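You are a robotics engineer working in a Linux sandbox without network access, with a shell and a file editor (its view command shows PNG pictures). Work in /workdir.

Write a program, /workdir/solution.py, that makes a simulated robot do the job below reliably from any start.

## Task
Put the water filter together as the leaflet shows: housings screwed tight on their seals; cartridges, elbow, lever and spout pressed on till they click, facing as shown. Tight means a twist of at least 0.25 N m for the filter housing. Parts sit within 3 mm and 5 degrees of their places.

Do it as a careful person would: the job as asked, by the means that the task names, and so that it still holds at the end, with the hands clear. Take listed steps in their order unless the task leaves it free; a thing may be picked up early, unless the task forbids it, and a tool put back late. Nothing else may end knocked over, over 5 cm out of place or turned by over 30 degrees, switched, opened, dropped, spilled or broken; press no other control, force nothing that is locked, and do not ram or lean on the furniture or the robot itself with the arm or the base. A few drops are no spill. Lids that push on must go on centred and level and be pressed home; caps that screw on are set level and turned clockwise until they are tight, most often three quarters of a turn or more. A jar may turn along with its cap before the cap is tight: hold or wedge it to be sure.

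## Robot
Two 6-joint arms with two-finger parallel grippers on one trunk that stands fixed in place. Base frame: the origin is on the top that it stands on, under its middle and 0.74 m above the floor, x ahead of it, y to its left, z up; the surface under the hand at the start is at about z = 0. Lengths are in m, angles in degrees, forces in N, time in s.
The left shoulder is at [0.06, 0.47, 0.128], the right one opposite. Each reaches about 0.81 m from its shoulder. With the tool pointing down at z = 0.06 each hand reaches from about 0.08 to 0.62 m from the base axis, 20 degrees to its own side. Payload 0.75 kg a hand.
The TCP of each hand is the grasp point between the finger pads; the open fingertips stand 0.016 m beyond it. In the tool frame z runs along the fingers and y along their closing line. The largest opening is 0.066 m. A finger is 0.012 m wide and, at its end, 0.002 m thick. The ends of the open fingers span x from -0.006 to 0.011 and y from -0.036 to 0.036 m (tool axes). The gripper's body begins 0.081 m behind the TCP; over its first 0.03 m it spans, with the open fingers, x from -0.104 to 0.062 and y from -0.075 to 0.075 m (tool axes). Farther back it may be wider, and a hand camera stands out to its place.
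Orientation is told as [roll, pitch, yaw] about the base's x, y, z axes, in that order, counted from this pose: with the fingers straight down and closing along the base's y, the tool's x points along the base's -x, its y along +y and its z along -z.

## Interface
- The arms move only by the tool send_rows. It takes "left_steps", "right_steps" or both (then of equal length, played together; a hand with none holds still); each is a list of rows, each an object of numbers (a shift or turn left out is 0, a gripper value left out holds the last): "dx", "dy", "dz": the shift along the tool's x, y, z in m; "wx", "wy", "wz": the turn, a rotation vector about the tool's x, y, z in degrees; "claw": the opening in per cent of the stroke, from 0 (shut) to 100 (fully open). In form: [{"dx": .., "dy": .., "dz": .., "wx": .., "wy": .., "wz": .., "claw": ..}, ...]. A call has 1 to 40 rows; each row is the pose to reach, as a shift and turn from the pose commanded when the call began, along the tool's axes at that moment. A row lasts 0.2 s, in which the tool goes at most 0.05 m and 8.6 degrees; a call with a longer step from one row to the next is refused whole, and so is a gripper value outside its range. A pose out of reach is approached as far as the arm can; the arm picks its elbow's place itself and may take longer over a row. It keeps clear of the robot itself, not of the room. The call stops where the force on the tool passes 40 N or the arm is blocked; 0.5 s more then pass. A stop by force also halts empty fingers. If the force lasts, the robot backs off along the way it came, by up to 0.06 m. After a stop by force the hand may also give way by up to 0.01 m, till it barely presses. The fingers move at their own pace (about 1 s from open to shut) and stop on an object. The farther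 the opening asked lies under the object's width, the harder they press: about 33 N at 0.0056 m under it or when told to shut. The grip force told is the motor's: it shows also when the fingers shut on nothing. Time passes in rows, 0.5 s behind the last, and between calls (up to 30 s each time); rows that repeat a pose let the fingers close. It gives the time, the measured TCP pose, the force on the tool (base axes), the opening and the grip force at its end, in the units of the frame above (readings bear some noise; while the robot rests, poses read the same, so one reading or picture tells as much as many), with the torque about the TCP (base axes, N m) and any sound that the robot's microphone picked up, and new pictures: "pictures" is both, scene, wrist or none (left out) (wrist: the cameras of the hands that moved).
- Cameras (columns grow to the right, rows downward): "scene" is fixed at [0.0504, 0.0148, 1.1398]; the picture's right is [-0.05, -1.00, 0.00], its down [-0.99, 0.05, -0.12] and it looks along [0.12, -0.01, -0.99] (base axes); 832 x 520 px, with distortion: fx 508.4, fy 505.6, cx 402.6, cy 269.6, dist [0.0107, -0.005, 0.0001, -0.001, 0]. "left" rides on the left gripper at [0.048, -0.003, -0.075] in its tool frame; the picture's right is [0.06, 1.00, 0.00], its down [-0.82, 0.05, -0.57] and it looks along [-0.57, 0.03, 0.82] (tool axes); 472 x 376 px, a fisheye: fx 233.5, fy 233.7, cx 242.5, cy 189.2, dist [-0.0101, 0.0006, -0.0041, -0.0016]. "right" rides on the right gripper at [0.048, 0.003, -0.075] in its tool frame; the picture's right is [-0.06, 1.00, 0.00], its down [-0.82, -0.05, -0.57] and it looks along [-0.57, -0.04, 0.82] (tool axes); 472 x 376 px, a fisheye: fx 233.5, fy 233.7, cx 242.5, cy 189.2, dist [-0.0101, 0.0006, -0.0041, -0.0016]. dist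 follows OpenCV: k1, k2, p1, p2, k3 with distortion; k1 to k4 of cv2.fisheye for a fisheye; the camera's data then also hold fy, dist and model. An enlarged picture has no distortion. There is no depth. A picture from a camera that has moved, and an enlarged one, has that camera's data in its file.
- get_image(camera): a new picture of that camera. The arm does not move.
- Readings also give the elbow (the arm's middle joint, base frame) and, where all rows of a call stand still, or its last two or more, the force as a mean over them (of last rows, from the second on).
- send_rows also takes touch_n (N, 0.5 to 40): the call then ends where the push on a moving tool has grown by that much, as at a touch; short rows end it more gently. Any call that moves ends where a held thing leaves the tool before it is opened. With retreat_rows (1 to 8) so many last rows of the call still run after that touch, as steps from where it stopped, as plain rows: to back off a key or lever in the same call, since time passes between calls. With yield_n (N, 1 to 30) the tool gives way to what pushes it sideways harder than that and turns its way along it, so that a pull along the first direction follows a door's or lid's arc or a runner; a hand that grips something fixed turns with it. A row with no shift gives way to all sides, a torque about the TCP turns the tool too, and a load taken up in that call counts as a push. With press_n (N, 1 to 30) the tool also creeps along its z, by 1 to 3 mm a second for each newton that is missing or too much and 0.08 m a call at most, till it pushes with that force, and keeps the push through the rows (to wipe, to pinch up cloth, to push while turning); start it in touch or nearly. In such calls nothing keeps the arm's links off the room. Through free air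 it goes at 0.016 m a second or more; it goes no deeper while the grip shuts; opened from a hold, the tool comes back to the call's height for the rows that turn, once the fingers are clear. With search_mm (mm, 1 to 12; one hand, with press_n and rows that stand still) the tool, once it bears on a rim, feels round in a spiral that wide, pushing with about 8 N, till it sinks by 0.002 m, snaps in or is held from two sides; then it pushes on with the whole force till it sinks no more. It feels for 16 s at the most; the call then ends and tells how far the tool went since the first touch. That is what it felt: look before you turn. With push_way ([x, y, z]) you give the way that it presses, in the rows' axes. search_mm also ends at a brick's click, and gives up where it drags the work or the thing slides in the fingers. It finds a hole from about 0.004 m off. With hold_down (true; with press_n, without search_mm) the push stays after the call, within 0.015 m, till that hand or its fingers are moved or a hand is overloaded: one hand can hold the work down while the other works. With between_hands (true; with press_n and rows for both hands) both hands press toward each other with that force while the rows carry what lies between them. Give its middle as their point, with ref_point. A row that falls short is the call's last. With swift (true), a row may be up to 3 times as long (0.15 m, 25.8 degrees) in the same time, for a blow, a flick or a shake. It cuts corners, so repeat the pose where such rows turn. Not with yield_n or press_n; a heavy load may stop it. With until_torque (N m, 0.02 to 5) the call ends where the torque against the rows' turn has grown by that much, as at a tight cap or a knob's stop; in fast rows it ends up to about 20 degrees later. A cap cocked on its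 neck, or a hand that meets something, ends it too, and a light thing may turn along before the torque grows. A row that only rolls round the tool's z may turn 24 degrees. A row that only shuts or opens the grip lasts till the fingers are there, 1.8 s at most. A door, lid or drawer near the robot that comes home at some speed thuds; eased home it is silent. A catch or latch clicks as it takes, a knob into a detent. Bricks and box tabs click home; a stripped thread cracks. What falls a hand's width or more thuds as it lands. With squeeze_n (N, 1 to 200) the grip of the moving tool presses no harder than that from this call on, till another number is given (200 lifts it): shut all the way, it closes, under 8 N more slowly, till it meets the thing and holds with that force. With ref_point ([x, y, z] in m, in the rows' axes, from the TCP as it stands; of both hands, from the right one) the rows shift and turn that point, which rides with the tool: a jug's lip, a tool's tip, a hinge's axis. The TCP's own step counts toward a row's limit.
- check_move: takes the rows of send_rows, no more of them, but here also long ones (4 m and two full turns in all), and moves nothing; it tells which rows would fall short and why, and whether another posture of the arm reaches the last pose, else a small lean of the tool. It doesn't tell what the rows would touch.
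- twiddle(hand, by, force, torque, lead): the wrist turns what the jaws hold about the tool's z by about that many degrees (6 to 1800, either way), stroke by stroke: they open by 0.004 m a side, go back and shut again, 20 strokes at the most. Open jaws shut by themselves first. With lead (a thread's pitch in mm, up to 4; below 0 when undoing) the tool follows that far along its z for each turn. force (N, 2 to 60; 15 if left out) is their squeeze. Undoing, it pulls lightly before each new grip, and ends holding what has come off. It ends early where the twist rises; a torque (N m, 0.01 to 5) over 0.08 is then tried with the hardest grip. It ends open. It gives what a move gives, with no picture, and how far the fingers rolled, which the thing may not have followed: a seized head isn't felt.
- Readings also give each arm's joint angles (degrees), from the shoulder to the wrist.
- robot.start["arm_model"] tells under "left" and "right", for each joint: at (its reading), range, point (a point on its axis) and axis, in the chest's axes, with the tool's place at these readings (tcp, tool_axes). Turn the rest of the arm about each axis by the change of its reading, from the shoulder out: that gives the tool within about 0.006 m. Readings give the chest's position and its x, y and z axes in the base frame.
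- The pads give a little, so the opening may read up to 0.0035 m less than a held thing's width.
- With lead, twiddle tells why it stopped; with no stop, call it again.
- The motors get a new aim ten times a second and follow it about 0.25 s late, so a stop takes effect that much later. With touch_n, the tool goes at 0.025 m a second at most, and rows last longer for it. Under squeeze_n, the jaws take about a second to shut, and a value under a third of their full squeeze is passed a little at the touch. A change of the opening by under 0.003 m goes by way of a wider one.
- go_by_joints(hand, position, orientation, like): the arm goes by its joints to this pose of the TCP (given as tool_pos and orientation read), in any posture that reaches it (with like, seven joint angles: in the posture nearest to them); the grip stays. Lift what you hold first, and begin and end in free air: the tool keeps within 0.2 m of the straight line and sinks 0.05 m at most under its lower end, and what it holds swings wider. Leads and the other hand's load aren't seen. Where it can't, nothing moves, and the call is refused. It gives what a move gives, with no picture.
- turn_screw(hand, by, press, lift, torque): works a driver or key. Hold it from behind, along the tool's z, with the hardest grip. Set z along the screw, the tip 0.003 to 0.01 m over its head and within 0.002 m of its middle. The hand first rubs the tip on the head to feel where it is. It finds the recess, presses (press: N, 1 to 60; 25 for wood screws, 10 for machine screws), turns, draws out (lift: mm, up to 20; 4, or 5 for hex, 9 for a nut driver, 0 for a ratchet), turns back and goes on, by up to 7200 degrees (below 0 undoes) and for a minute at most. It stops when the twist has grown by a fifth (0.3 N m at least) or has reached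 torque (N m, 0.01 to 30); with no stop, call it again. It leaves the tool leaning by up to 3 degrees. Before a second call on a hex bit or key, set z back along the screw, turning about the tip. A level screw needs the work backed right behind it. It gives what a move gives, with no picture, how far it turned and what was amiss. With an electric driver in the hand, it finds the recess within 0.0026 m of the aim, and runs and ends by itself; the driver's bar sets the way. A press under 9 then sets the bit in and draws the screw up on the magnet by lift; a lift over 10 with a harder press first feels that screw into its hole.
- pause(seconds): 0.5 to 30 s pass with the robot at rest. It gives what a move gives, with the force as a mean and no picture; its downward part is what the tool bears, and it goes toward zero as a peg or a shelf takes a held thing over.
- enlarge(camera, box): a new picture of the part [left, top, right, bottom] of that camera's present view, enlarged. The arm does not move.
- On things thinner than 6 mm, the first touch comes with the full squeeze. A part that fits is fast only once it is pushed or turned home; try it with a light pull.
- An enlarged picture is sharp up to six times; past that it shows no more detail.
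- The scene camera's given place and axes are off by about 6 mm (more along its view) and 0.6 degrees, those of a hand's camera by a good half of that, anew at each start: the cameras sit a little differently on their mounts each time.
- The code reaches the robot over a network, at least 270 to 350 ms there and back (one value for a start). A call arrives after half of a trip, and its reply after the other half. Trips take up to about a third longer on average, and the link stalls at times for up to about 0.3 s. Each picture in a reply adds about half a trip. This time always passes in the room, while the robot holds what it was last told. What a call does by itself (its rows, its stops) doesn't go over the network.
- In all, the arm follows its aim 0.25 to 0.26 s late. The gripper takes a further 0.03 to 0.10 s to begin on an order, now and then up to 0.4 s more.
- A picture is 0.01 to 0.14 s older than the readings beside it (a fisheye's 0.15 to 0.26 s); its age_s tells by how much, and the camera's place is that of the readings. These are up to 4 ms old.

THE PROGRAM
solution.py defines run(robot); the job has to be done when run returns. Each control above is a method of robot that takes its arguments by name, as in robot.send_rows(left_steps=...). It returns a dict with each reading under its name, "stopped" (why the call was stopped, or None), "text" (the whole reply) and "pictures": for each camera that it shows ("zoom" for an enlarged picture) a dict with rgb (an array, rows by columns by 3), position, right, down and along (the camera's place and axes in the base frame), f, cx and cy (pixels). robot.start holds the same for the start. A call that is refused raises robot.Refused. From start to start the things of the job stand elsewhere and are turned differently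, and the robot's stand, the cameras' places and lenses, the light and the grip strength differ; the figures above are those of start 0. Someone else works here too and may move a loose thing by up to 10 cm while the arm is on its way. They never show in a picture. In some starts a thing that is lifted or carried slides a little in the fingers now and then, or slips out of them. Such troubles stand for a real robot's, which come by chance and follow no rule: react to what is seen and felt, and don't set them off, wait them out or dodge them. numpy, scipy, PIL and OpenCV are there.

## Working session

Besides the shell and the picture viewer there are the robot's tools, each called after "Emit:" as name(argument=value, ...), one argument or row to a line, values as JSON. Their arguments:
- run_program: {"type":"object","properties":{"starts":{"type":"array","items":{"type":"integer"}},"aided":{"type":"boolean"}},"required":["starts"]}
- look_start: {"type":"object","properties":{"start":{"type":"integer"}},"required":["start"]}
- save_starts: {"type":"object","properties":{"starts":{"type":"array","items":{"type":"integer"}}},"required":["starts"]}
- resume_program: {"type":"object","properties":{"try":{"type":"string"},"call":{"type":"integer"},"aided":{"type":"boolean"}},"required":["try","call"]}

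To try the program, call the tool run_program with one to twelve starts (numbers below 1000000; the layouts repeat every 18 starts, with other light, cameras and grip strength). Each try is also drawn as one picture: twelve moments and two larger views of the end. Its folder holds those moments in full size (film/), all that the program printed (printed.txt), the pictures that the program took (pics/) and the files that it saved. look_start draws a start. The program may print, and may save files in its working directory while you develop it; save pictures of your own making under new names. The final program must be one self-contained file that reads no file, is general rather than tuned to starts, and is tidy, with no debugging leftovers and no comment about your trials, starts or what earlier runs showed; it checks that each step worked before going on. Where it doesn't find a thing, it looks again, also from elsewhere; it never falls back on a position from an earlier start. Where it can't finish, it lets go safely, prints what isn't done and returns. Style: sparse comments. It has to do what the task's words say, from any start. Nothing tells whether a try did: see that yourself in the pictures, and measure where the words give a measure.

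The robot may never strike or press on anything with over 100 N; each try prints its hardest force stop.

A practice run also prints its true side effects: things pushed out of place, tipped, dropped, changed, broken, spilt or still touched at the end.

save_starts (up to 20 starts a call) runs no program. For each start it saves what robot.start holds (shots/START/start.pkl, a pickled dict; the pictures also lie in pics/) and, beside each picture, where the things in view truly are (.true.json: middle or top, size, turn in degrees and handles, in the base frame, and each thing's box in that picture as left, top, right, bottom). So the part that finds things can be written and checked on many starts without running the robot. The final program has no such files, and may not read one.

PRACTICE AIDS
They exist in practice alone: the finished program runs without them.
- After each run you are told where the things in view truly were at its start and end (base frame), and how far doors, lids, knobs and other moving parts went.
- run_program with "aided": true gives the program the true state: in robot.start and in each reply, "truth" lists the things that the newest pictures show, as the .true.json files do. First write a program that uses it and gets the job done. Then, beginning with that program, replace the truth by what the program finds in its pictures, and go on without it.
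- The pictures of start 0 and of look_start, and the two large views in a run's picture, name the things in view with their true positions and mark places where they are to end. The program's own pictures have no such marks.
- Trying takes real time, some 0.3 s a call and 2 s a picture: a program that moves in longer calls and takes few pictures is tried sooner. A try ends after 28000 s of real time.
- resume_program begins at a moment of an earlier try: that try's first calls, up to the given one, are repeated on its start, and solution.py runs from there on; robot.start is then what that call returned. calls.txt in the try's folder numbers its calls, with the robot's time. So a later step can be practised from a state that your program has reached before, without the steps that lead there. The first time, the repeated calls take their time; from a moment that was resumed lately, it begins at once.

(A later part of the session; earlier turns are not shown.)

```bash
cd /workdir && cat src/world.py src/plan.py src/find.py
```

```text
# ---- The world as the robot knows it

PARKED = {'left': np.radians([-12, -42, 100, 0, 75, 0]), 'right': np.radians([12, -42, 100, 0, 75, 0])}
CLUTTER = 0.175
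HAND_CAMERA = np.array([0.048, 0, -0.075])


class Thing:
    """Something on the table. A part on the filter's base has a seat: its pose in the base's frame."""

    def __init__(self, kind, T):
        self.kind, self.model, self.T, self.seat = kind, MODELS[kind], T, None
        self.doubt, self.askew = spread(0.003, 3), False

    @property
    def middle(self):
        return apply(self.T, self.model.middle)

    @property
    def corners(self):
        return apply(self.T, self.model.corners)

    def refine(self, view, others, scatter, starts=5):
        """Fits the thing in a view, whose own error is scatter, and takes over a good fit."""
        S, rng = self.doubt + scatter, np.random.default_rng(0)
        fit = Fit([view], self.model, self.T, S, others)
        for _ in range(starts - 1):
            if fit.score < 0.85 and fit.count:
                start = nudged(self.T, 1.3 * np.linalg.cholesky(S) @ rng.normal(size=6), self.middle)
                fit = max(fit, Fit([view], self.model, self.T, S, others, start), key=lambda f: f.score - f.surprise / 200)
        fit.good = fit.score > 0.6 and fit.count > 20 and fit.surprise < 30
        if fit.good:
            K = self.doubt @ np.linalg.inv(S)
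            self.T, self.doubt = nudged(self.T, K @ fit.miss, self.middle), self.doubt - K @ (S - fit.doubt) @ K.T
        return fit


class World:
    def __init__(self, robot):
        self.robot, self.calibration = robot, Calibration()
        self.readings = {side: Reading(side, robot.start) for side in SHOULDER}
        self.arms = {side: Arm(self, side) for side in SHOULDER}
        self.things, self.gains, self.sounds, self.rng = [], {}, [], np.random.default_rng(0)
        self.spoilt = {(side, kind): np.zeros(len(GRASPS[kind].G)) for side in SHOULDER for kind in GRASPS}
        self.spot, self.walls, self.refuted = 0.3 * X, (0.56, 0.58), []
        self.enclose(CLUTTER)

    def enclose(self, clutter):
        """Builds table and walls; things that are not yet found may stand up to the height clutter."""
        back, left = 1000 * np.array(self.walls)
        self.room = Model(block([-600, -1200, -300], [1200, 1200, 0]), block([60, -1200, -300], [1200, 1200, 1000 * clutter]),
                          block([back, -1200, 0], [1300, 1200, 1200]), block([-600, left, 0], [1200, 1300, 1200]))

    def call(self, name, **arguments):
        try:
            reply = getattr(self.robot, name)(**arguments)
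        except self.robot.Refused as refusal:
            raise Trouble('a call was refused: %s' % refusal)
        for side in SHOULDER:
            if side + '_tool_pos' in reply:
                self.readings[side] = Reading(side, reply)
        self.sounds += re.findall('snap|click|pop|crack|thud', str(reply.get('heard', '')))
        return reply

    def other(self, arm):
        return next(other for other in self.arms.values() if other is not arm)

    def all(self, kind):
        return [thing for thing in self.things if thing.kind == kind]

    def scenery(self, *without):
        base = self.calibration.base()
        for thing in self.things:
            if thing.kind == 'base' or thing.seat is not None:
                thing.T = base if thing.seat is None else base @ thing.seat
        for arm in self.arms.values():
            if arm.held:
                arm.held.T = arm.T @ arm.grip
        return [(thing.model, thing.T) for thing in self.things if thing not in without]

    def fixed(self, *without):
        return [(self.room, pose()), (ROBOT_STAND, pose()), *self.scenery(*without)]

    def obstacles(self, arm, *without):
        return self.fixed(arm.held, *without) + self.other(arm).body()

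    def parked(self, arm):
        return np.abs(arm.q - PARKED[arm.side]).max() < 0.15

    def park(self, arm):
        if not self.parked(arm):
            arm.travel(PARKED[arm.side])

    def view(self, picture, side, scale=1.0):
        view = View(picture, self.gains[side], self.readings[side], scale)
        view.T = self.calibration.camera(view)
        for arm in self.arms.values():
            view.blockers += arm.body()[:1] if arm.side == side else arm.body()
        return view

    def look(self, side):
        picture, = self.call('get_image', camera=side)['pictures'].values()
        self.gains[side] = balance(picture['rgb'], self.gains.get(side))
        return self.view(picture, side)

    def zoom(self, view, points, margin=12):
        """An enlarged picture of some points, no finer than the models are."""
        uv, size = view.project(points), np.array(view.rgb.shape[1::-1])
        lo, hi = np.clip(uv.min(0) - margin, 0, size - 40), np.clip(uv.max(0) + margin, 40, size)
        short = np.maximum(0, size / 6 - (hi - lo)) / 2
        box = np.r_[np.maximum(lo - short, 0), np.minimum(hi + short, size)].astype(int).tolist()
        picture = self.call('enlarge', camera=view.side, box=box)['pictures']['zoom']
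        pixel = np.linalg.norm(np.mean(points, 0) - view.T[:3, 3]) / picture['f']
        return self.view(picture, view.side, min(1.0, pixel / 0.0002))

    def vantage(self, arm, points, distance, lean, without=(), dislike=None):
        """Takes a hand's camera to where it sees most of the points, with room around the arm."""
        count, uniform = 2000, self.rng.uniform
        R = rz(uniform(0, 360, count)) @ ry(uniform(*lean, count)) @ DOWN @ rz(uniform(0, 360, count)) @ ry(20)
        eyes = np.mean(points, 0) - uniform(*distance, (count, 1)) * (R @ ry(-20) @ Z)
        q = postures(arm.side, pose(R, eyes - R @ HAND_CAMERA))[0]
        cost = strain(q) + 9 * (q[:, 4] < 0.25) + 0.25 * np.linalg.norm((q - arm.q) * [1, 1, 1, 0.7, 0.7, 0.5], axis=1)
        cost += dislike(q, eyes) if dislike else 0
        order = np.argsort(np.nan_to_num(cost, nan=np.inf))[:150]
        order = order[cost[order] < 9]
        if len(order):
            order = order[clearance(arm.side, q[order], arm.balls(), self.obstacles(arm), 0.04) > 0.035][:60]
        if not len(order):
            raise Trouble('the %s hand has no place to look from' % arm.side)
        scene = self.scenery(*without) + self.other(arm).body() + [(ROBOT_STAND, pose())]
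        hidden = [np.mean(cast(scene, eye, unit(points - eye))[0] < np.linalg.norm(points - eye, axis=1) - 0.004)
                  for eye in eyes[order]]
        arm.travel(q[order[np.argmin(cost[order] + 4 * np.array(hidden))]])

    def sight_base(self, views):
        base, = self.all('base')
        return self.calibration.learn(views, self.calibration.base, base.model, spread(0.0005, 0.2), self.scenery(base))

    def sight_fingers(self, view):
        blockers, view.blockers = view.blockers, []
        fit = self.calibration.learn([view], lambda x: self.calibration.tool(view.reading, x),
                                     hand_model(round(view.reading.width, 4)), spread(0.0007, 0.2))
        view.blockers = blockers
        return fit

    def calibrate(self, arm):
        """Learns an arm's errors from steep, near looks at the base from different sides."""
        been = []

        def dislike(q, eyes):
            folded = np.linalg.norm(chain(arm.side, q)[4][:, :2, 3] - SHOULDER[arm.side][:2], axis=1) < 0.2
            return 9 * folded + sum(2 * ramp(np.linalg.norm(q - old, axis=1), 2, 0) for old in been)

        for _ in range(8):
            self.vantage(arm, apply(self.calibration.base(), BASE_MARKS), (0.26, 0.36), (0, 40), dislike=dislike)
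            view = self.look(arm.side)
            fit = self.sight_base([view])
            if fit.good:
                been.append(arm.q)
                fingers = len(been) in (1, 3) and self.sight_fingers(view)
                note('cal', arm.side, round(fit.score, 2), fit.count, fingers and fingers.good, dg(self.calibration.zeros(arm.side)))  #dev
            if len(been) == 4:
                return
        raise Trouble('the %s hand\'s camera does not find the base' % arm.side)


# ---- Planning

class Stop:
    """A pose where a part may be taken or left, with the cost and the postures of each grasp there."""

    def __init__(self, world, thing, T, rise=0.04, penalty=0.0, wary=True):
        self.T, self.penalty, self.cost, self.q, grasps = T, penalty, {}, {}, GRASPS[thing.kind]
        for side in SHOULDER:
            self.cost[side], self.q[side] = grasp_costs(side, T, grasps, rise, world.fixed(thing))
            self.cost[side] += (grasps.cost / 2 + wary * world.spoilt[side, thing.kind])[:, None]

    def keep_to(self, arm):
        """Leaves only the grasp that an arm has now."""
        for side in SHOULDER:
            self.cost[side][:], self.q[side][:] = np.inf, arm.q
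        self.cost[arm.side][arm.row] = 0


class Move:
    """The best way for one hand to take a part from one stop to another."""

    def __init__(self, thing, start, end):
        self.thing, self.end, self.cost = thing, end, np.inf
        for side in SHOULDER:
            q0, q1 = start.q[side][:, :, None], end.q[side][:, None]
            cost = start.cost[side][:, :, None] + end.cost[side][:, None]
            cost = np.where(np.isfinite(cost), cost + 0.1 * np.linalg.norm((q0 - q1)[..., 0, :], axis=-1), np.inf)
            k, i, j = np.unravel_index(np.argmin(cost), cost.shape)
            if cost[k, i, j] + end.penalty < self.cost:
                self.cost, self.side, self.row = cost[k, i, j] + end.penalty, side, k
                self.pick, self.place = start.q[side][k, i], end.q[side][k, j]


def free_spots(world, thing, count):
    """Poses in which a part can rest on the open table."""
    scene, found = [(ROBOT_STAND, pose()), *world.scenery(thing)], []
    for _ in range(40 * count):
        rests = RESTS[thing.kind]
        T = pose(rz(world.rng.uniform(0, 360)), world.rng.uniform([0.1, -0.38, 0], [0.52, 0.38, 0])) @ rests[world.rng.integers(len(rests))]
        balls = skin_balls(thing.model, T)[:, :3]
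        if distances(balls, scene, np.full(len(balls), 0.03)).min() > 0.022:
            found.append(T)
        if len(found) == count:
            break
    return found


def first_move(world, thing, goals):
    """The first move on the cheapest way to one of the goals, by way of the table if need be."""
    stops = [Stop(world, thing, thing.T), *goals]
    for arm in world.arms.values():
        if arm.held is thing:
            stops[0].keep_to(arm)
    best = min((Move(thing, stops[0], goal) for goal in goals), key=lambda move: move.cost)
    total = best.cost
    for bearable in (4, 8, np.inf, np.inf):
        if total < bearable:
            break
        stops += [Stop(world, thing, T, 0.04, 2 + 2 * (T[2, 2] < thing.T[2, 2] - 0.5), False) for T in free_spots(world, thing, 30)]
        each = np.array([np.concatenate([stop.cost[side].min(1) for side in SHOULDER]) for stop in stops])
        cost = (each[:, None] + each).min(2) + [stop.penalty + 0.3 for stop in stops]
        totals, before = dijkstra(np.where(np.isfinite(cost), cost, 0), indices=0, return_predecessors=True)
        n = 1 + np.argmin(totals[1:1 + len(goals)])
        total = totals[n]
        if np.isfinite(total):
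            while before[n]:
                n = before[n]
            best = Move(thing, stops[0], stops[n])
    return best if np.isfinite(total) else None


class Stroke:
    """The best grasp to turn a seated part with, and how far it goes toward an angle (degrees, about z)."""

    def __init__(self, world, thing, angle):
        self.thing, self.cost = thing, np.inf
        turns = np.linspace(0, angle, int(abs(angle) / 15.01) + 2)
        stops = [Stop(world, thing, thing.T @ pose(rz(a)), 0.004) for a in turns[:1 if thing.kind in ROUND else None]]
        for side in SHOULDER:
            if thing.kind in ROUND:
                cost, q = (np.array([np.roll(x[side], round(-a / 15), 1) for a in turns]) for x in (stops[0].cost, stops[0].q))
            else:
                cost, q = np.array([stop.cost[side] for stop in stops]), np.array([stop.q[side] for stop in stops])
            cost[1:][~(np.abs(np.diff(q[..., 0, :], axis=0)).max(-1) < 0.6)] = np.inf
            cost = np.maximum.accumulate(cost)[1:] + 1.5 * (len(turns) - 1) / np.arange(1, len(turns))[:, None, None]
            n, k, i = np.unravel_index(np.argmin(cost), cost.shape)
            if cost[n, k, i] < self.cost:
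                self.cost, self.side, self.row, self.angle, self.pick = cost[n, k, i], side, k, turns[n + 1], q[0, k, i]
        if np.isinf(self.cost):
            raise Trouble('no hand can turn the %s' % thing.kind)


# ---- Finding things

WANTED = {'base': 1, 'leaflet': 1, 'tray': 2, 'housing': 2, 'carbon': 1, 'seal': 2, 'lever': 1, 'sediment': 1, 'spout': 1, 'elbow': 1}
AREAS = [(x, s * y) for s in (1, -1) for x, y in ((0.2, 0.13), (0.48, 0.13), (0.48, 0.45), (0.2, 0.45))]


@lru_cache(None)
def template(kind, direction):
    """Some points, tangents and colours of a model's outline, seen from a direction."""
    model = MODELS[kind]
    p, along, _, inner, outer = silhouette(model, pose(), model.middle + 0.45 * unit(np.array(direction)), 500)
    some = np.flatnonzero(~akin(inner, outer))
    some = some[(np.arange(70) * 0.618 % 1 * len(some)).astype(int)] if len(some) else some
    return p[some], along[some], inner[some]


def widened(image, pixels):
    return cv2.dilate(image, np.ones((2 * int(pixels + 0.5) + 1,) * 2, np.uint8))


def edge_maps(view, known):
    """The strength of a view's edges in eight directions, without those that known things explain."""
    tone = np.stack(tones(cv2.GaussianBlur(view.image, (0, 0), 0.8)), -1) * np.float32([0.4, 0.55, 0.55])
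    gx, gy = cv2.Sobel(tone, -1, 1, 0), cv2.Sobel(tone, -1, 0, 1)
    xx, yy, xy = (gx * gx).sum(-1), (gy * gy).sum(-1), (gx * gy).sum(-1)
    explained = np.zeros_like(xx)
    for model, T in known:
        u, v = np.round(contour(view, model, T)[1]).astype(int).T
        explained[v, u] = 1
    strength = (xx + yy) / (xx + yy + 0.12 ** 2) * (1 - 0.7 * widened(explained, 2))
    return [np.float32(strength * np.maximum(0, ((yy - xx) * np.cos(a) - 2 * xy * np.sin(a)) / (xx + yy + 1e-9)) ** 2)
            for a in np.arange(8) * np.pi / 4]


def matches(view, kind, rest, maps):
    """Scores and poses of the best matches of a thing's outline, over the table and all round."""
    model, eye, size = MODELS[kind], view.T[:3, 3], np.array(view.rgb.shape[1::-1])
    rest = pose(p=apply(rest, model.middle) * [-1, -1, 0]) @ rest
    middle, extent = apply(rest, model.middle), np.linalg.norm(apply(rest, model.corners)[:, :2], axis=1).max()
    slack, scale = 0.0015 + 0.05 * extent, view.f / (1.1 * (eye[2] - middle[2]))
    yaws = [0] if kind in ROUND and rest[2, 2] > 0.9 else np.arange(0, 360, np.degrees(2 * slack / extent))
    colours = sorted({s.colour for s in model.solids} - {None, 'white top'})
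    tints = np.array([widened(np.float32(0.1 + 0.9 * looks(c, view.image)), slack * scale) for c in colours])
    near = np.array([(widened(m, slack * scale) + widened(m, 0.4 * slack * scale)) / 2 for m in maps])
    promise = widened(near.max(0) * tints.max(0), np.median(model.half) * scale)
    grid = np.mgrid[-0.02:0.72:1.2 * slack, -0.75:0.8:1.2 * slack, 0:1].reshape(3, -1).T
    grid = grid[view.shows(view.project(grid + middle), 0)]
    grid = grid[promise[tuple(view.project(grid + middle).astype(int).T[::-1])] > 0.5]
    cells, found = np.floor(grid / 0.1) @ [100, 1, 0], []
    for cell in np.unique(cells):
        spots = grid[cells == cell]
        centre = spots.mean(0)
        for yaw in yaws:
            T = pose(rz(yaw), centre) @ rest
            p, along, inner = template(kind, tuple(np.round(5 * unit(apply(inv(T), eye) - model.middle))))
            p, left = apply(T, p), spots
            uv, J = view.project(p), view.slopes(p)
            way = np.round(heading(np.einsum('nij,nj->in', J, along @ T[:3, :3].T)) / 22.5).astype(int) % 8
            tint = np.searchsorted(colours, inner)
            for n, keep in ((10, 80), (len(p), 1)) if len(p) else ():
                at = uv[:n] + ((left - centre) @ J[:n].reshape(-1, 3).T).reshape(len(left), n, 2) + 0.5
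                u, v = np.clip(at, 0, size - 1).astype(int).transpose(2, 0, 1)
                score = np.where(view.shows(at, 0), near[way[:n], v, u] * tints[tint[:n], v, u], 0.3).mean(1)
                left = left[np.argsort(-score)[:keep]]
            found += [(score.max(), pose(p=left[0] - centre) @ T, slack, extent)] if len(p) else []
    return found


def lay(world, thing, eye):
    """Slides a thing along the line of sight till it rests on the table, a tray or the base."""
    below = [(other.model, other.T) for other in world.things if other.kind in ('tray', 'rails', 'base') and other is not thing]
    for _ in range(2 if thing.kind in GRASPS else 0):
        p, above = skin_balls(thing.model, thing.T)[:, :3], thing.middle * [1, 1, 0] + 10 * Z
        ground = np.maximum(10 - cast(below, above, unit(p - above))[0], 0)
        thing.T = pose(p=(eye - thing.middle) / (eye - thing.middle)[2] * ((ground - p[:, 2]).max())) @ thing.T
        thing.askew = np.ptp(ground[p[:, 2] < p[:, 2].min() + 0.01]) > 0.002 and thing.kind != 'seal'


def judge(world, thing, views):
    """Fits a thing in the views that show it best; tells how well it matches, or None if none shows it."""
    others = world.scenery(thing) + [(ROBOT_STAND, pose())]
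    shown = [(len(contour(view, thing.model, thing.T, others)[0]), k) for k, view in enumerate(views)
             if view.shows(view.project(thing.corners)).mean() > 0.4]
    fits = [thing.refine(views[k], others, spread(0.003, 0.6), 1) for count, k in sorted(shown)[:-4:-1] if count > 25]
    counts = np.array([fit.count for fit in fits], float)
    return np.average([fit.score * (fit.surprise < 30) for fit in fits], weights=counts ** 2) if counts.sum() > 20 else None


def find(world, kind, views, least):
    """Adds the thing of a kind that the views show best, if it matches well enough."""
    found, tried, known = [], [], world.scenery()
    for view in views:
        if view.fisheye != (kind in GRASPS):
            maps = edge_maps(view, known)
            found += [(*match, view.T[:3, 3]) for rest in POSES[kind] for match in matches(view, kind, rest, maps)]
    solid = [(ROBOT_STAND, pose())] + [(other.model, other.T) for other in world.things if other.kind not in ('tray', 'rails')]
    for score, T, slack, extent, eye in sorted(found, key=lambda match: -match[0])[:150]:
        thing = Thing(kind, T)
        lay(world, thing, eye)
        to = thing.middle - eye
        hidden = kind in GRASPS and cast(solid, eye, unit(to)[None])[0][0] < np.linalg.norm(to)
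        taken = any(np.linalg.norm(other.middle - thing.middle) < 0.9 * extent for other in world.all(kind))
        if len(tried) < 10 and not (hidden or taken or any(np.abs(apply(old, thing.model.corners) - thing.corners).max() < 3 * slack for _, old, _ in tried)):
            tilt = 10 if thing.askew else 1.5 if kind in GRASPS else 0.05
            thing.doubt, start = spread([slack, slack, 0.002 if kind in GRASPS else 0.0003], [tilt, tilt, np.degrees(slack / extent)]), thing.T
            quality = (judge(world, thing, views) or 0) - 0.15 * sum(k == kind and np.linalg.norm(p - thing.middle) < 0.015 for k, p in world.refuted)
            tried.append((quality + 0.3 * score, start, thing))
            thing.quality, thing.match = quality, score  #dev
    _, _, thing = max(tried, key=lambda row: row[0], default=(0, 0, None))
    note('  find', kind, [('%.2f' % t.match, '%.2f' % t.quality) for _, _, t in sorted(tried, key=lambda row: -row[0])[:5]], thing and (thing.askew, truth_of(thing)))  #dev
    if not thing or max(row[0] for row in tried) < least:
        return False
    world.things.append(thing)
    if kind == 'base':
        world.calibration.put_base(thing.T)
    return True


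def find_rails(world, views):
    """The seals' rails lie along one side of one of the trays."""
    world.things = [thing for thing in world.things if thing.kind != 'rails']
    options = [Thing('rails', tray.T @ pose(rz(a))) for tray in world.all('tray') for a in range(0, 360, 90)]
    for rails in options:
        rails.doubt = spread(0.001, 0.3)
    scores = [judge(world, rails, views) or 0 for rails in options]
    note('  rails', np.round(scores, 2))  #dev
    world.things += [options[np.argmax(scores)]] if options else []


def find_walls(world, views):
    """The walls stand behind the table and at its left, where its wood ends."""
    grid = np.mgrid[0.1:0.9:0.005, -0.6:0.9:0.005, 0:1][..., 0].transpose(1, 2, 0)
    wood = np.zeros(grid.shape[:2], bool)
    for view in views:
        uv = view.project(grid)
        wood |= view.shows(uv) & (looks('wood', cv2.remap(view.image, np.float32(uv), None, cv2.INTER_LINEAR)) > 0.7)
    wood = cv2.morphologyEx(np.uint8(wood), cv2.MORPH_OPEN, np.ones((7, 7), np.uint8))
    world.walls = tuple(grid[..., k][wood.sum(1 - k, keepdims=True) * wood > 25].max(initial=world.walls[k]) for k in (0, 1))
    note('  walls', np.round(world.walls, 3))  #dev


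def overview(world, spot):
    """A wide and an enlarged picture of the table around a spot, from above."""
    points = np.array([[spot[0] + a, spot[1] + b, 0.02] for a in (-0.17, 0, 0.17) for b in (-0.19, 0, 0.19)])
    for arm in sorted(world.arms.values(), key=lambda arm: np.linalg.norm(SHOULDER[arm.side][:2] - spot[:2])):
        if not arm.held:
            try:
                world.park(world.other(arm))
                world.vantage(arm, points, (0.42, 0.52), (0, 35))
            except Trouble:
                continue
            wide = world.look(arm.side)
            return [wide, world.zoom(wide, points, 0)]
    return []


def find_base(world):
    for spot in 2 * [(0.3, 0.01), *AREAS]:
        views = overview(world, np.array(spot))
        if find(world, 'base', views, 0.85):
            return world.sight_base(views[:1])
    raise Trouble('the base is nowhere to be seen')


def take_stock(world, spots=()):
    """Looks at some spots, then over the whole table, till all things are where they are thought to be."""
    world.enclose(CLUTTER)
    for least, spots in ((1.0, spots), (0.9, AREAS), (0.85, AREAS + world.rng.uniform(-0.08, 0.08, (len(AREAS), 2)))):
        views = [view for spot in spots for view in overview(world, np.array(spot))]
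        keep_views(world, views)  #dev
        if len(views) > 8:
            find_walls(world, views)
        for thing in [thing for thing in world.things if thing.kind in WANTED and thing.seat is None]:
            thing.doubt = spread([0.004, 0.004, 0.001], [1, 1, 3])
            quality = None if any(arm.held is thing for arm in world.arms.values()) else judge(world, thing, views)
            note('  judge', thing.kind, quality and round(quality, 2))  #dev
            if quality is not None and quality < 0.55:
                world.things.remove(thing)
        for kind, count in WANTED.items():
            while len(world.all(kind)) < count and find(world, kind, views, least if kind in GRASPS else 0.7):
                if kind == 'tray' and len(world.all(kind)) == count:
                    find_rails(world, views)
        if views and all(len(world.all(kind)) == count for kind, count in WANTED.items()):
            break
    if not world.all('base'):
        find_base(world)
    for arm in world.arms.values():
        world.park(arm)
    world.enclose(0)
```

```bash
cd /workdir && cat src/job.py
```

```text
# ---- The job

class Step:
    """A part's seat in the base's frame (mm), and how far above it the part first meets the base."""

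    def __init__(self, name, kind, seat, entry):
        self.name, self.kind, self.seat, self.entry = name, kind, pose(p=np.array(seat) / 1000), entry / 1000
        self.thing, self.presses = None, 0


STEPS = (('first seal', 'seal', (-50, 30, 32), 16), ('second seal', 'seal', (50, 30, 32), 16),
         ('elbow', 'elbow', (-72, -47, 34), 14), ('lever', 'lever', (72, -47, 40.5), 9.5),
         ('sediment cartridge', 'sediment', (-50, 30, 48), 12), ('carbon cartridge', 'carbon', (50, 30, 48), 12),
         ('first housing', 'housing', (-50, 30, 36), 112), ('second housing', 'housing', (50, 30, 36), 112),
         ('spout', 'spout', (0, -47, 34), 14))
PITCH, TIGHT = 0.003, 0.4


class Job:
    def __init__(self, world):
        self.world, self.last = world, None

    def inspect(self, thing):
        """Finds the pose of a part that lies askew, by looks from different sides."""
        world, seen = self.world, []
        arm = min(world.arms.values(), key=lambda arm: np.linalg.norm(SHOULDER[arm.side] - thing.middle))
        world.park(world.other(arm))
        thing.doubt = spread(0.004, 12)
        for _ in range(5):
            world.vantage(arm, thing.corners[::10], (0.17, 0.25), (15, 60), [thing],
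                          lambda q, eyes: sum(3 * ramp(angle_between(eyes - thing.middle, way), 70, 10) for way in seen))
            view = world.zoom(world.look(arm.side), thing.corners, 25)
            fit = thing.refine(view, world.scenery(thing), spread(0.0015, 0.5), 12)
            note('  inspect', thing.kind, round(fit.score, 2), fit.count, pg(fit.miss), truth_of(thing)); snap('inspect', view, world, thing)  #dev
            seen += [view.T[:3, 3] - thing.middle] * int(fit.good)
            if len(seen) == 3:
                thing.askew = False
                return
        self.miss(thing)

    def miss(self, thing):
        if thing.seat is None:
            self.world.things.remove(thing)
            self.world.refuted.append((thing.kind, thing.middle))
        raise Trouble('the %s is not where it was' % thing.kind)

    def grasp(self, move):
        """Closes a hand on a part, after two looks on the way in; tells the pose that the hand went for."""
        world, thing, grasps = self.world, move.thing, GRASPS[move.thing.kind]
        arm, T = world.arms[move.side], tool_at(move.side, move.pick[0])
        world.spot, self.last = thing.middle, move
        world.park(world.other(arm))
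        if arm.reading.width < STROKE - 0.003:
            arm.claw(STROKE)
        arm.travel(move.pick[3])
        for distance in (0.03, 0):
            view, others = world.zoom(world.look(arm.side), thing.corners, 25), world.scenery(thing)
            thing.doubt = spread([0.006, 0.006, 0.002], [2, 2, 6])
            fit = thing.refine(view, others, spread(0.0006, 0.3))
            note('  sight', thing.kind, round(fit.score, 2), round(fit.count), pg(fit.miss), truth_of(thing)); snap('sight', view, world, thing)  #dev
            if not fit.good:
                self.miss(thing)
            if thing.seat is not None:
                thing.seat = inv(world.calibration.base()) @ thing.T
            T = min(thing.T @ grasps.G[move.row], key=lambda option: np.linalg.norm(option - T))
            arm.slide(backed(T, distance), 0.3)
            arm.trim(backed(T, distance), within=0.0012)
            if distance:
                arm.claw(grasps.opening[move.row])
        if thing.kind == 'seal' and grasps.cost[move.row]:
            arm.slide(raised(T, -0.002), 0.1, 2)
        self.close(arm, thing, move.row)
        return arm, T

    def close(self, arm, thing, row):
        arm.claw(0)
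        note('  width', mm(arm.reading.width))  #dev
        if abs(arm.reading.width + 0.001 - GRASPS[thing.kind].width[row]) > 0.004:
            raise Trouble('the fingers missed the %s' % thing.kind)
        arm.held, arm.grip, arm.row = thing, inv(arm.T) @ thing.T, row
        arm.grip[1, 3] -= apply(arm.grip, arm.pinch)[1]

    def let_go(self, arm):
        thing = arm.held
        self.world.scenery()
        if thing.seat is not None:
            thing.seat = inv(self.world.calibration.base()) @ thing.T
        arm.held = None
        arm.claw(arm.reading.width + 0.022)

    def release(self, arm):
        self.let_go(arm)
        arm.slide(backed(arm.T, STAND_OFF), 0.4)

    def put_down(self, arm, move):
        goal = move.end.T
        arm.travel(move.place[1])
        if arm.held.kind in ROUND:
            goal = goal @ pose(rz(heading((inv(goal) @ arm.T @ arm.grip)[:, 0])))
        self.place(arm, raised(goal, 0.012))
        arm.slide(raised(goal, -0.002) @ inv(arm.grip), 0.12)
        arm.held.askew = arm.held.kind not in ROUND
        self.release(arm)

    def bring(self, step):
        """Takes a part, by way of the table if need be, and holds it over its seat; tells the seat as it will go in."""
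        world, yaws = self.world, (0,) if step.kind in ROUND else range(-180, 180, 30)
        for _ in range(5):
            arm = next((arm for arm in world.arms.values() if arm.held), None)
            things = [arm.held] if arm else [thing for thing in world.all(step.kind) if thing.seat is None]
            seat, moves = raised(world.calibration.base() @ step.seat, 0.005 * (step.kind == 'seal')), []
            for thing in things:
                if thing.askew:
                    self.inspect(thing)
                goals = [Stop(world, thing, seat @ pose(rz(a)), step.entry + 0.02, (1.5 + abs(a) / 180) * (a != 0)) for a in yaws]
                move = first_move(world, thing, goals)
                moves += [(move.cost + 9 * (move.end not in goals), len(moves), move.end in goals, move)] if move else []
            if not moves:
                raise Trouble('no %s can be brought to its place' % step.kind)
            _, _, direct, move = min(moves)
            note('PLAN', step.name, move.side, direct, round(move.cost, 2), 'row', move.row, 'lean %.0f %.0f' % tuple(angle_between(tool_at(move.side, q[0])[:3, 2], -Z) for q in (move.pick, move.place)), 'yaw %.0f' % heading((inv(seat) @ move.end.T)[:, 0]))  #dev
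            if not arm:
                arm, _ = self.grasp(move)
                arm.slide(raised(arm.T, 0.04), 0.4)
                world.refuted.clear()
                dev_drop(arm, step)  #dev
            world.park(world.other(arm))
            if direct:
                arm.travel(move.place[1])
                return arm, step.seat @ pose(rz(heading((inv(seat) @ move.end.T)[:, 0])))
            self.put_down(arm, move)
        raise Trouble('the %s does not come to lie in a useful way' % step.kind)

    def watch(self, arm, step):
        """Takes the other hand's camera to a side view of the work."""
        world, across, base = self.world, arm.T[:3, 1], self.world.calibration.base()
        points = apply(base @ step.seat, np.outer([0, 0.01, 0.03, 0.05], Z) + step.entry * Z)
        world.vantage(world.other(arm), np.vstack([points, points, apply(base, BASE_MARKS)]), (0.24, 0.4), (30, 75), [arm.held],
                      lambda q, eyes: 1 - np.abs(unit(eyes - points[0]) @ across))

    def behold(self, arm, thing, socket):
        """Enlarged views of a part at the base from both hands, and the pose of the base that they agree on."""
        world, (foot,) = self.world, self.world.all('base')
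        others, wide = world.scenery(foot), world.look(arm.side)
        views = [world.zoom(wide, np.vstack([thing.corners, socket]), 12)]
        world.calibration.loosen_base(0.001, 0.3)
        fit = world.sight_base([wide, *views])
        base, seen = wide.T @ fit.in_camera if fit.good else world.calibration.base(), fit.good
        anchor = fit  #dev
        if not world.parked(world.other(arm)):
            far = world.zoom(world.look(world.other(arm).side), np.vstack([thing.corners, foot.corners]), 5)
            anchor = Fit([far], foot.model, base, spread(0.003, 0.5), others)
            if anchor.score > 0.6:
                far.T = base @ inv(anchor.T) @ far.T
                views, seen = [far, *views], True
        note('  base %.2f/%d anchor %.2f/%d %s' % (fit.score, fit.count, anchor.score, anchor.count, pg(anchor.miss)))  #dev
        if not seen:
            raise Trouble('the base is not where it was')
        return views, base

    def measure(self, arm, socket, slip):
        """Finds the held part in the hand, where it may have slid by about slip; tells the pose of the base."""
        world, thing = self.world, arm.held
        views, base = self.behold(arm, thing, socket)
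        for wider in (1, 3):
            others, shift, turn = world.scenery(thing), wider * slip, wider * 1200 * slip
            thing.doubt = spread([shift, 0.001, shift], [turn / 3, turn, turn / 2], arm.T[:3, :3], thing.middle - apply(thing.T, arm.pinch))
            old = thing.T  #dev
            fits = [thing.refine(view, others, spread(0.0005, 0.3), 5 * wider) for view in views]
            note('  measure', ['%.2f/%d' % (f.score, f.count) for f in fits], pg(gap(thing.T, old, old[:3, 3])), truth_of(thing))  #dev
            if all(fit.good for fit in fits if fit.count > 20):
                break
        for k, view in enumerate(views): snap('measure%d' % k, view, world, thing, *world.all('base'))  #dev
        if not any(fit.good for fit in fits):
            raise Trouble('the %s cannot be made out in the hand' % thing.kind)
        arm.grip = inv(arm.T) @ thing.T
        return base

    def place(self, arm, T, speed=0.3):
        arm.slide(T @ inv(arm.grip), speed)
        arm.trim(T @ inv(arm.grip), T[:3, 3])

    def off(self, arm, T):
        return gap(arm.T @ arm.grip, T, T[:3, 3])

    def insert(self, arm, seat, entry, depth, hovering=False):
        """Leads the held part's lower end a little way in; tells its seat as the cameras saw it."""
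        world, thing = self.world, arm.held
        socket = apply(world.calibration.base() @ seat, rz(np.arange(0, 360, 90)) @ [thing.model.half[0] + 0.003, 0, entry])
        for offset in [0 * X, 0 * X, *(rz(np.arange(0, 720, 144)) @ X * 0.0018)]:
            for _ in range(3):
                goal = self.measure(arm, socket, 0.002 if hovering else 0.0035) @ seat
                if thing.kind in ROUND:
                    goal = goal @ pose(rz(heading((inv(goal) @ thing.T)[:, 0])))
                aim = pose(p=offset) @ goal
                close, hovering = hovering and np.linalg.norm(self.off(arm, aim)[:2]) < 0.004, True
                self.place(arm, raised(aim, entry + 0.005), 0.2)
                if close:
                    break
            note('  hover', pg(self.off(arm, goal)))  #dev
            arm.slide(raised(aim, entry - depth) @ inv(arm.grip), 0.12)
            note('  lowered', pg(self.off(arm, goal)), force_of(arm), world.sounds)  #dev
            if self.off(arm, goal)[2] < entry - depth / 2:
                return goal
            arm.slide(raised(aim, entry + 0.006) @ inv(arm.grip), 0.2)
        raise Trouble('the %s does not go in' % thing.kind)

    def check(self, arm, step):
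        """Measures how far a part that was let go stands above its seat (m), and how it is turned (degrees)."""
        world, thing = self.world, step.thing
        views, base = self.behold(arm, thing, thing.corners)
        others = world.scenery(thing)
        thing.T = base @ raised(step.seat, thing.seat[2, 3] - step.seat[2, 3]) @ pose(rz(heading(thing.seat[:, 0])))
        thing.doubt = spread([0.0008, 0.0008, 0.003], [3, 3, 4] if step.kind == 'seal' else [1, 1, 4], arm=thing.middle - thing.T[:3, 3])
        fits = [thing.refine(view, others, spread(0.0006, 0.3)) for view in views]
        thing.seat = inv(base) @ thing.T
        low = apply(inv(step.seat) @ thing.seat, thing.model.corners[thing.model.corners[:, 2] < 0.0001])[:, 2].max()
        note('  check', step.name, ['%.2f/%d' % (f.score, f.count) for f in fits], mm(low), 'tilt %.1f yaw %.1f' % (angle_between(thing.seat[:3, 2], Z), heading(thing.seat[:, 0])), true_seat(thing))  #dev
        for k, view in enumerate(views): snap('check%d' % k, view, world, thing)  #dev
        if not any(fit.good for fit in fits):
            thing.seat = None
            self.miss(thing)
        return low, 0 if step.kind in ROUND else heading(thing.seat[:, 0])

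    def redo(self, step, why):
        step.thing.seat, step.thing.askew = None, step.kind == 'seal'
        raise Trouble('the %s %s' % (step.kind, why))

    def lay_seal(self, step, arm, goal):
        if arm:
            arm.slide(raised(goal, 0.002) @ inv(arm.grip), 0.12)
            self.release(arm)
        else:
            arm = self.world.arms[self.last.side]
            self.world.vantage(arm, step.thing.corners[::10], (0.17, 0.25), (15, 45), [step.thing])
        if self.check(arm, step)[0] > 0.004:
            self.redo(step, 'is stuck on the neck')

    def align(self, step):
        """Turns a part that is loose in its socket to face the right way, and keeps hold of it."""
        world, thing = self.world, step.thing
        for _ in range(8):
            world.scenery()
            yaw = 0 if step.kind in ROUND else heading(thing.seat[:, 0])
            stroke = Stroke(world, thing, -yaw)
            note('STROKE', stroke.side, stroke.row, round(stroke.angle), round(stroke.cost, 1))  #dev
            arm, _ = self.grasp(stroke)
            last, pivot = abs(stroke.angle + yaw) < 0.1, apply(thing.T, arm.pinch * Z)
            angle = -heading(thing.seat[:, 0]) if last and yaw else stroke.angle
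            arm.swing(arm.T, pivot, (0, angle), speed=0.4)
            if last:
                facing = world.calibration.base()[:3, :3] if yaw else rz(heading(thing.T[:, 0]))
                return arm, pose(facing, [*pivot[:2], step.seat[2, 3]])
            self.release(arm)
        raise Trouble('the %s cannot be turned round' % step.kind)

    def press_on(self, step, arm, goal):
        """Presses straight down, harder and harder, till the part clicks."""
        world = self.world
        if arm and abs(heading(step.thing.seat[:, 0])) > 1:
            self.release(arm)
            self.check(arm, step)
            arm = None
        if not arm:
            arm, goal = self.align(step)
        aim, point, step.presses = raised(goal, -0.001), apply(goal, arm.pinch), step.presses + 1
        for force in (2, 5, 8, 12, 16, 20, 24):
            if world.sounds[-1:] == ['snap']:
                break
            arm.follow(posture_near(arm.side, aim @ inv(arm.grip), arm.q)[None], 0.12, force)
            off = gap(arm.T @ arm.grip, goal, point)
            note('  press', force, pg(self.off(arm, goal)), force_of(arm), world.sounds)  #dev
            aim = nudged(aim, -0.6 * off * [1, 1, 0, 1, 1, 1], point)
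            if off[2] < -0.006:
                break
        self.release(arm)
        height, yaw = self.check(arm, step)
        if world.sounds[-1:] != ['snap']:
            if step.presses % 2:
                raise Trouble('the %s has not clicked' % step.kind)
            self.redo(step, 'does not click')
        if abs(yaw) > 3.5:
            self.redo(step, 'faces the wrong way')

    def screw_on(self, step, arm, goal):
        """Turns a housing clockwise, stroke by stroke, till the wrist feels it tight."""
        world, thing, turned, sunk = self.world, step.thing, 0, 0
        if arm:
            arm.slide(raised(goal, 0.006) @ inv(arm.grip), 0.12, 2)
            note('  down', pg(self.off(arm, goal)), force_of(arm), world.sounds)  #dev
            self.release(arm)
            self.check(arm, step)
        world.scenery()
        stroke = Stroke(world, thing, -300)
        note('STROKE', stroke.side, stroke.row, round(stroke.angle), round(stroke.cost, 1))  #dev
        arm, start = self.grasp(stroke)
        upright, pivot = thing.T, apply(thing.T, arm.pinch)
        while True:
            at, angle, firm, before = raised(start, -sunk), 0, 0, arm.T[2, 3]
            while angle > stroke.angle and firm < 2:
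                near = firm or sunk - angle * PITCH / 360 > 0.012
                end, options = (angle - 10, {}) if near else (stroke.angle, {'until_torque': 0.35})
                reply = arm.swing(at, pivot, (angle, end), PITCH / 360, speed=0.8, push=3, **options)
                while reply['stopped'] or firm == 0 and end == stroke.angle and reply[arm.side + '_wrist_torque'][2] > TIGHT:
                    end = -((-heading((arm.T @ inv(at))[:, 0]) + 20) % 360 - 20) - 10
                    note('  stop', reply['stopped'], round(end), force_of(arm))  #dev
                    reply = arm.swing(at, pivot, (end + 10, end), PITCH / 360, speed=0.5, push=3)
                angle, firm = end, firm + 1 if reply[arm.side + '_wrist_torque'][2] > TIGHT else 0
                note('  turn', round(turned - angle), mm(sunk + before - arm.T[2, 3]), force_of(arm), world.sounds)  #dev
            turned, sunk = turned - angle, sunk + before - arm.T[2, 3]
            if firm or turned > 1600 or turned > 450 and sunk < 0.0015:
                break
            self.let_go(arm)
            arm.swing(raised(start, -sunk), pivot, (angle, 0))
            arm.trim(raised(start, -sunk), within=0.0012)
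            thing.T = raised(upright, -sunk)
            self.close(arm, thing, stroke.row)
        arm.follow(arm.q[None], 0.5)
        self.release(arm)
        height, _ = self.check(arm, step)
        if height > 0.0075 and not firm:
            self.redo(step, 'has not caught the thread')
        if height > 0.003 or not firm:
            raise Trouble('the housing is not tight on its seal')

    def mount(self, step):
        world, arm, goal = self.world, None, None
        if not step.thing or step.thing.seat is None:
            arm, seat = self.bring(step)
            step.thing, world.spot = arm.held, arm.T[:3, 3]
            self.watch(arm, step)
            world.sounds.clear()
            if step.kind == 'housing':
                goal = self.insert(arm, seat, step.entry, 0.014)
                self.place(arm, raised(goal, 0.03))
                goal = self.insert(arm, seat, 0.016, 0.006, True)
            else:
                goal = self.insert(arm, seat, step.entry, 0.007)
            step.thing.seat = seat
        {'seal': self.lay_seal, 'housing': self.screw_on}.get(step.kind, self.press_on)(step, arm, goal)

    def retreat(self, arm):
        """Gets a hand clear of things: up with what it carries, else back with open fingers."""
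        world = self.world
        if arm.held and arm.held.seat is not None:
            self.let_go(arm)
        elif not arm.held and arm.reading.width < STROKE - 0.003:
            arm.claw(arm.reading.width + 0.022)
        for way in (0, 0.04, 0.075, 0.11, 0.14):
            path = straight(arm.side, arm.q, raised(arm.T, way) if arm.held else backed(arm.T, way))
            if np.isfinite(strain(path)).all() and clearance(arm.side, path[-1], arm.balls(), world.obstacles(arm)) > 0.025:
                return way and arm.follow(path[1:], 0.3)

    def do(self, step):
        """Carries a step through; after a mishap it gets clear, looks at everything again and goes on from there."""
        world = self.world
        for attempt in range(8):
            try:
                if attempt:
                    for arm in world.arms.values():
                        self.retreat(arm)
                    for arm in world.arms.values():
                        world.park(arm)
                    take_stock(world, [world.spot[:2], world.calibration.base()[:2, 3]])
                return self.mount(step)
            except Trouble as trouble:
                print('%s: %s' % (step.name, trouble))
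                note('TROUBLE', trouble)  #dev
                if self.last:
                    world.spoilt[self.last.side, self.last.thing.kind][self.last.row] += 1 + attempt
        raise Trouble('the %s failed too often' % step.name)

    def prepare(self):
        world = self.world
        for arm in world.arms.values():
            world.park(arm)
        find_base(world)
        for arm in world.arms.values():
            world.park(world.other(arm))
            world.calibrate(arm)
        take_stock(world)

    def clear(self):
        """Lays down what is held and takes the hands away."""
        world = self.world
        for arm in world.arms.values():
            try:
                self.retreat(arm)
                if arm.held:
                    here = Stop(world, arm.held, arm.held.T)
                    here.keep_to(arm)
                    moves = [Move(arm.held, here, Stop(world, arm.held, T, wary=False)) for T in free_spots(world, arm.held, 60)]
                    for move in sorted((move for move in moves if move.cost < np.inf), key=lambda move: move.cost)[:1]:
                        self.put_down(arm, move)
                world.park(arm)
            except Trouble as trouble:
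                print('The %s hand is not clear: %s' % (arm.side, trouble))


def run(robot):
    job, steps = Job(World(robot)), [Step(*step) for step in STEPS]
    steps = dev_steps(steps)  #dev
    try:
        job.prepare()
        while steps:
            job.do(steps[0])
            note('DONE', steps[0].name)  #dev
            steps.pop(0)
    except Trouble as trouble:
        print('Stopped: %s. Not done: %s.' % (trouble, ', '.join(step.name for step in steps)))
    job.clear()
```

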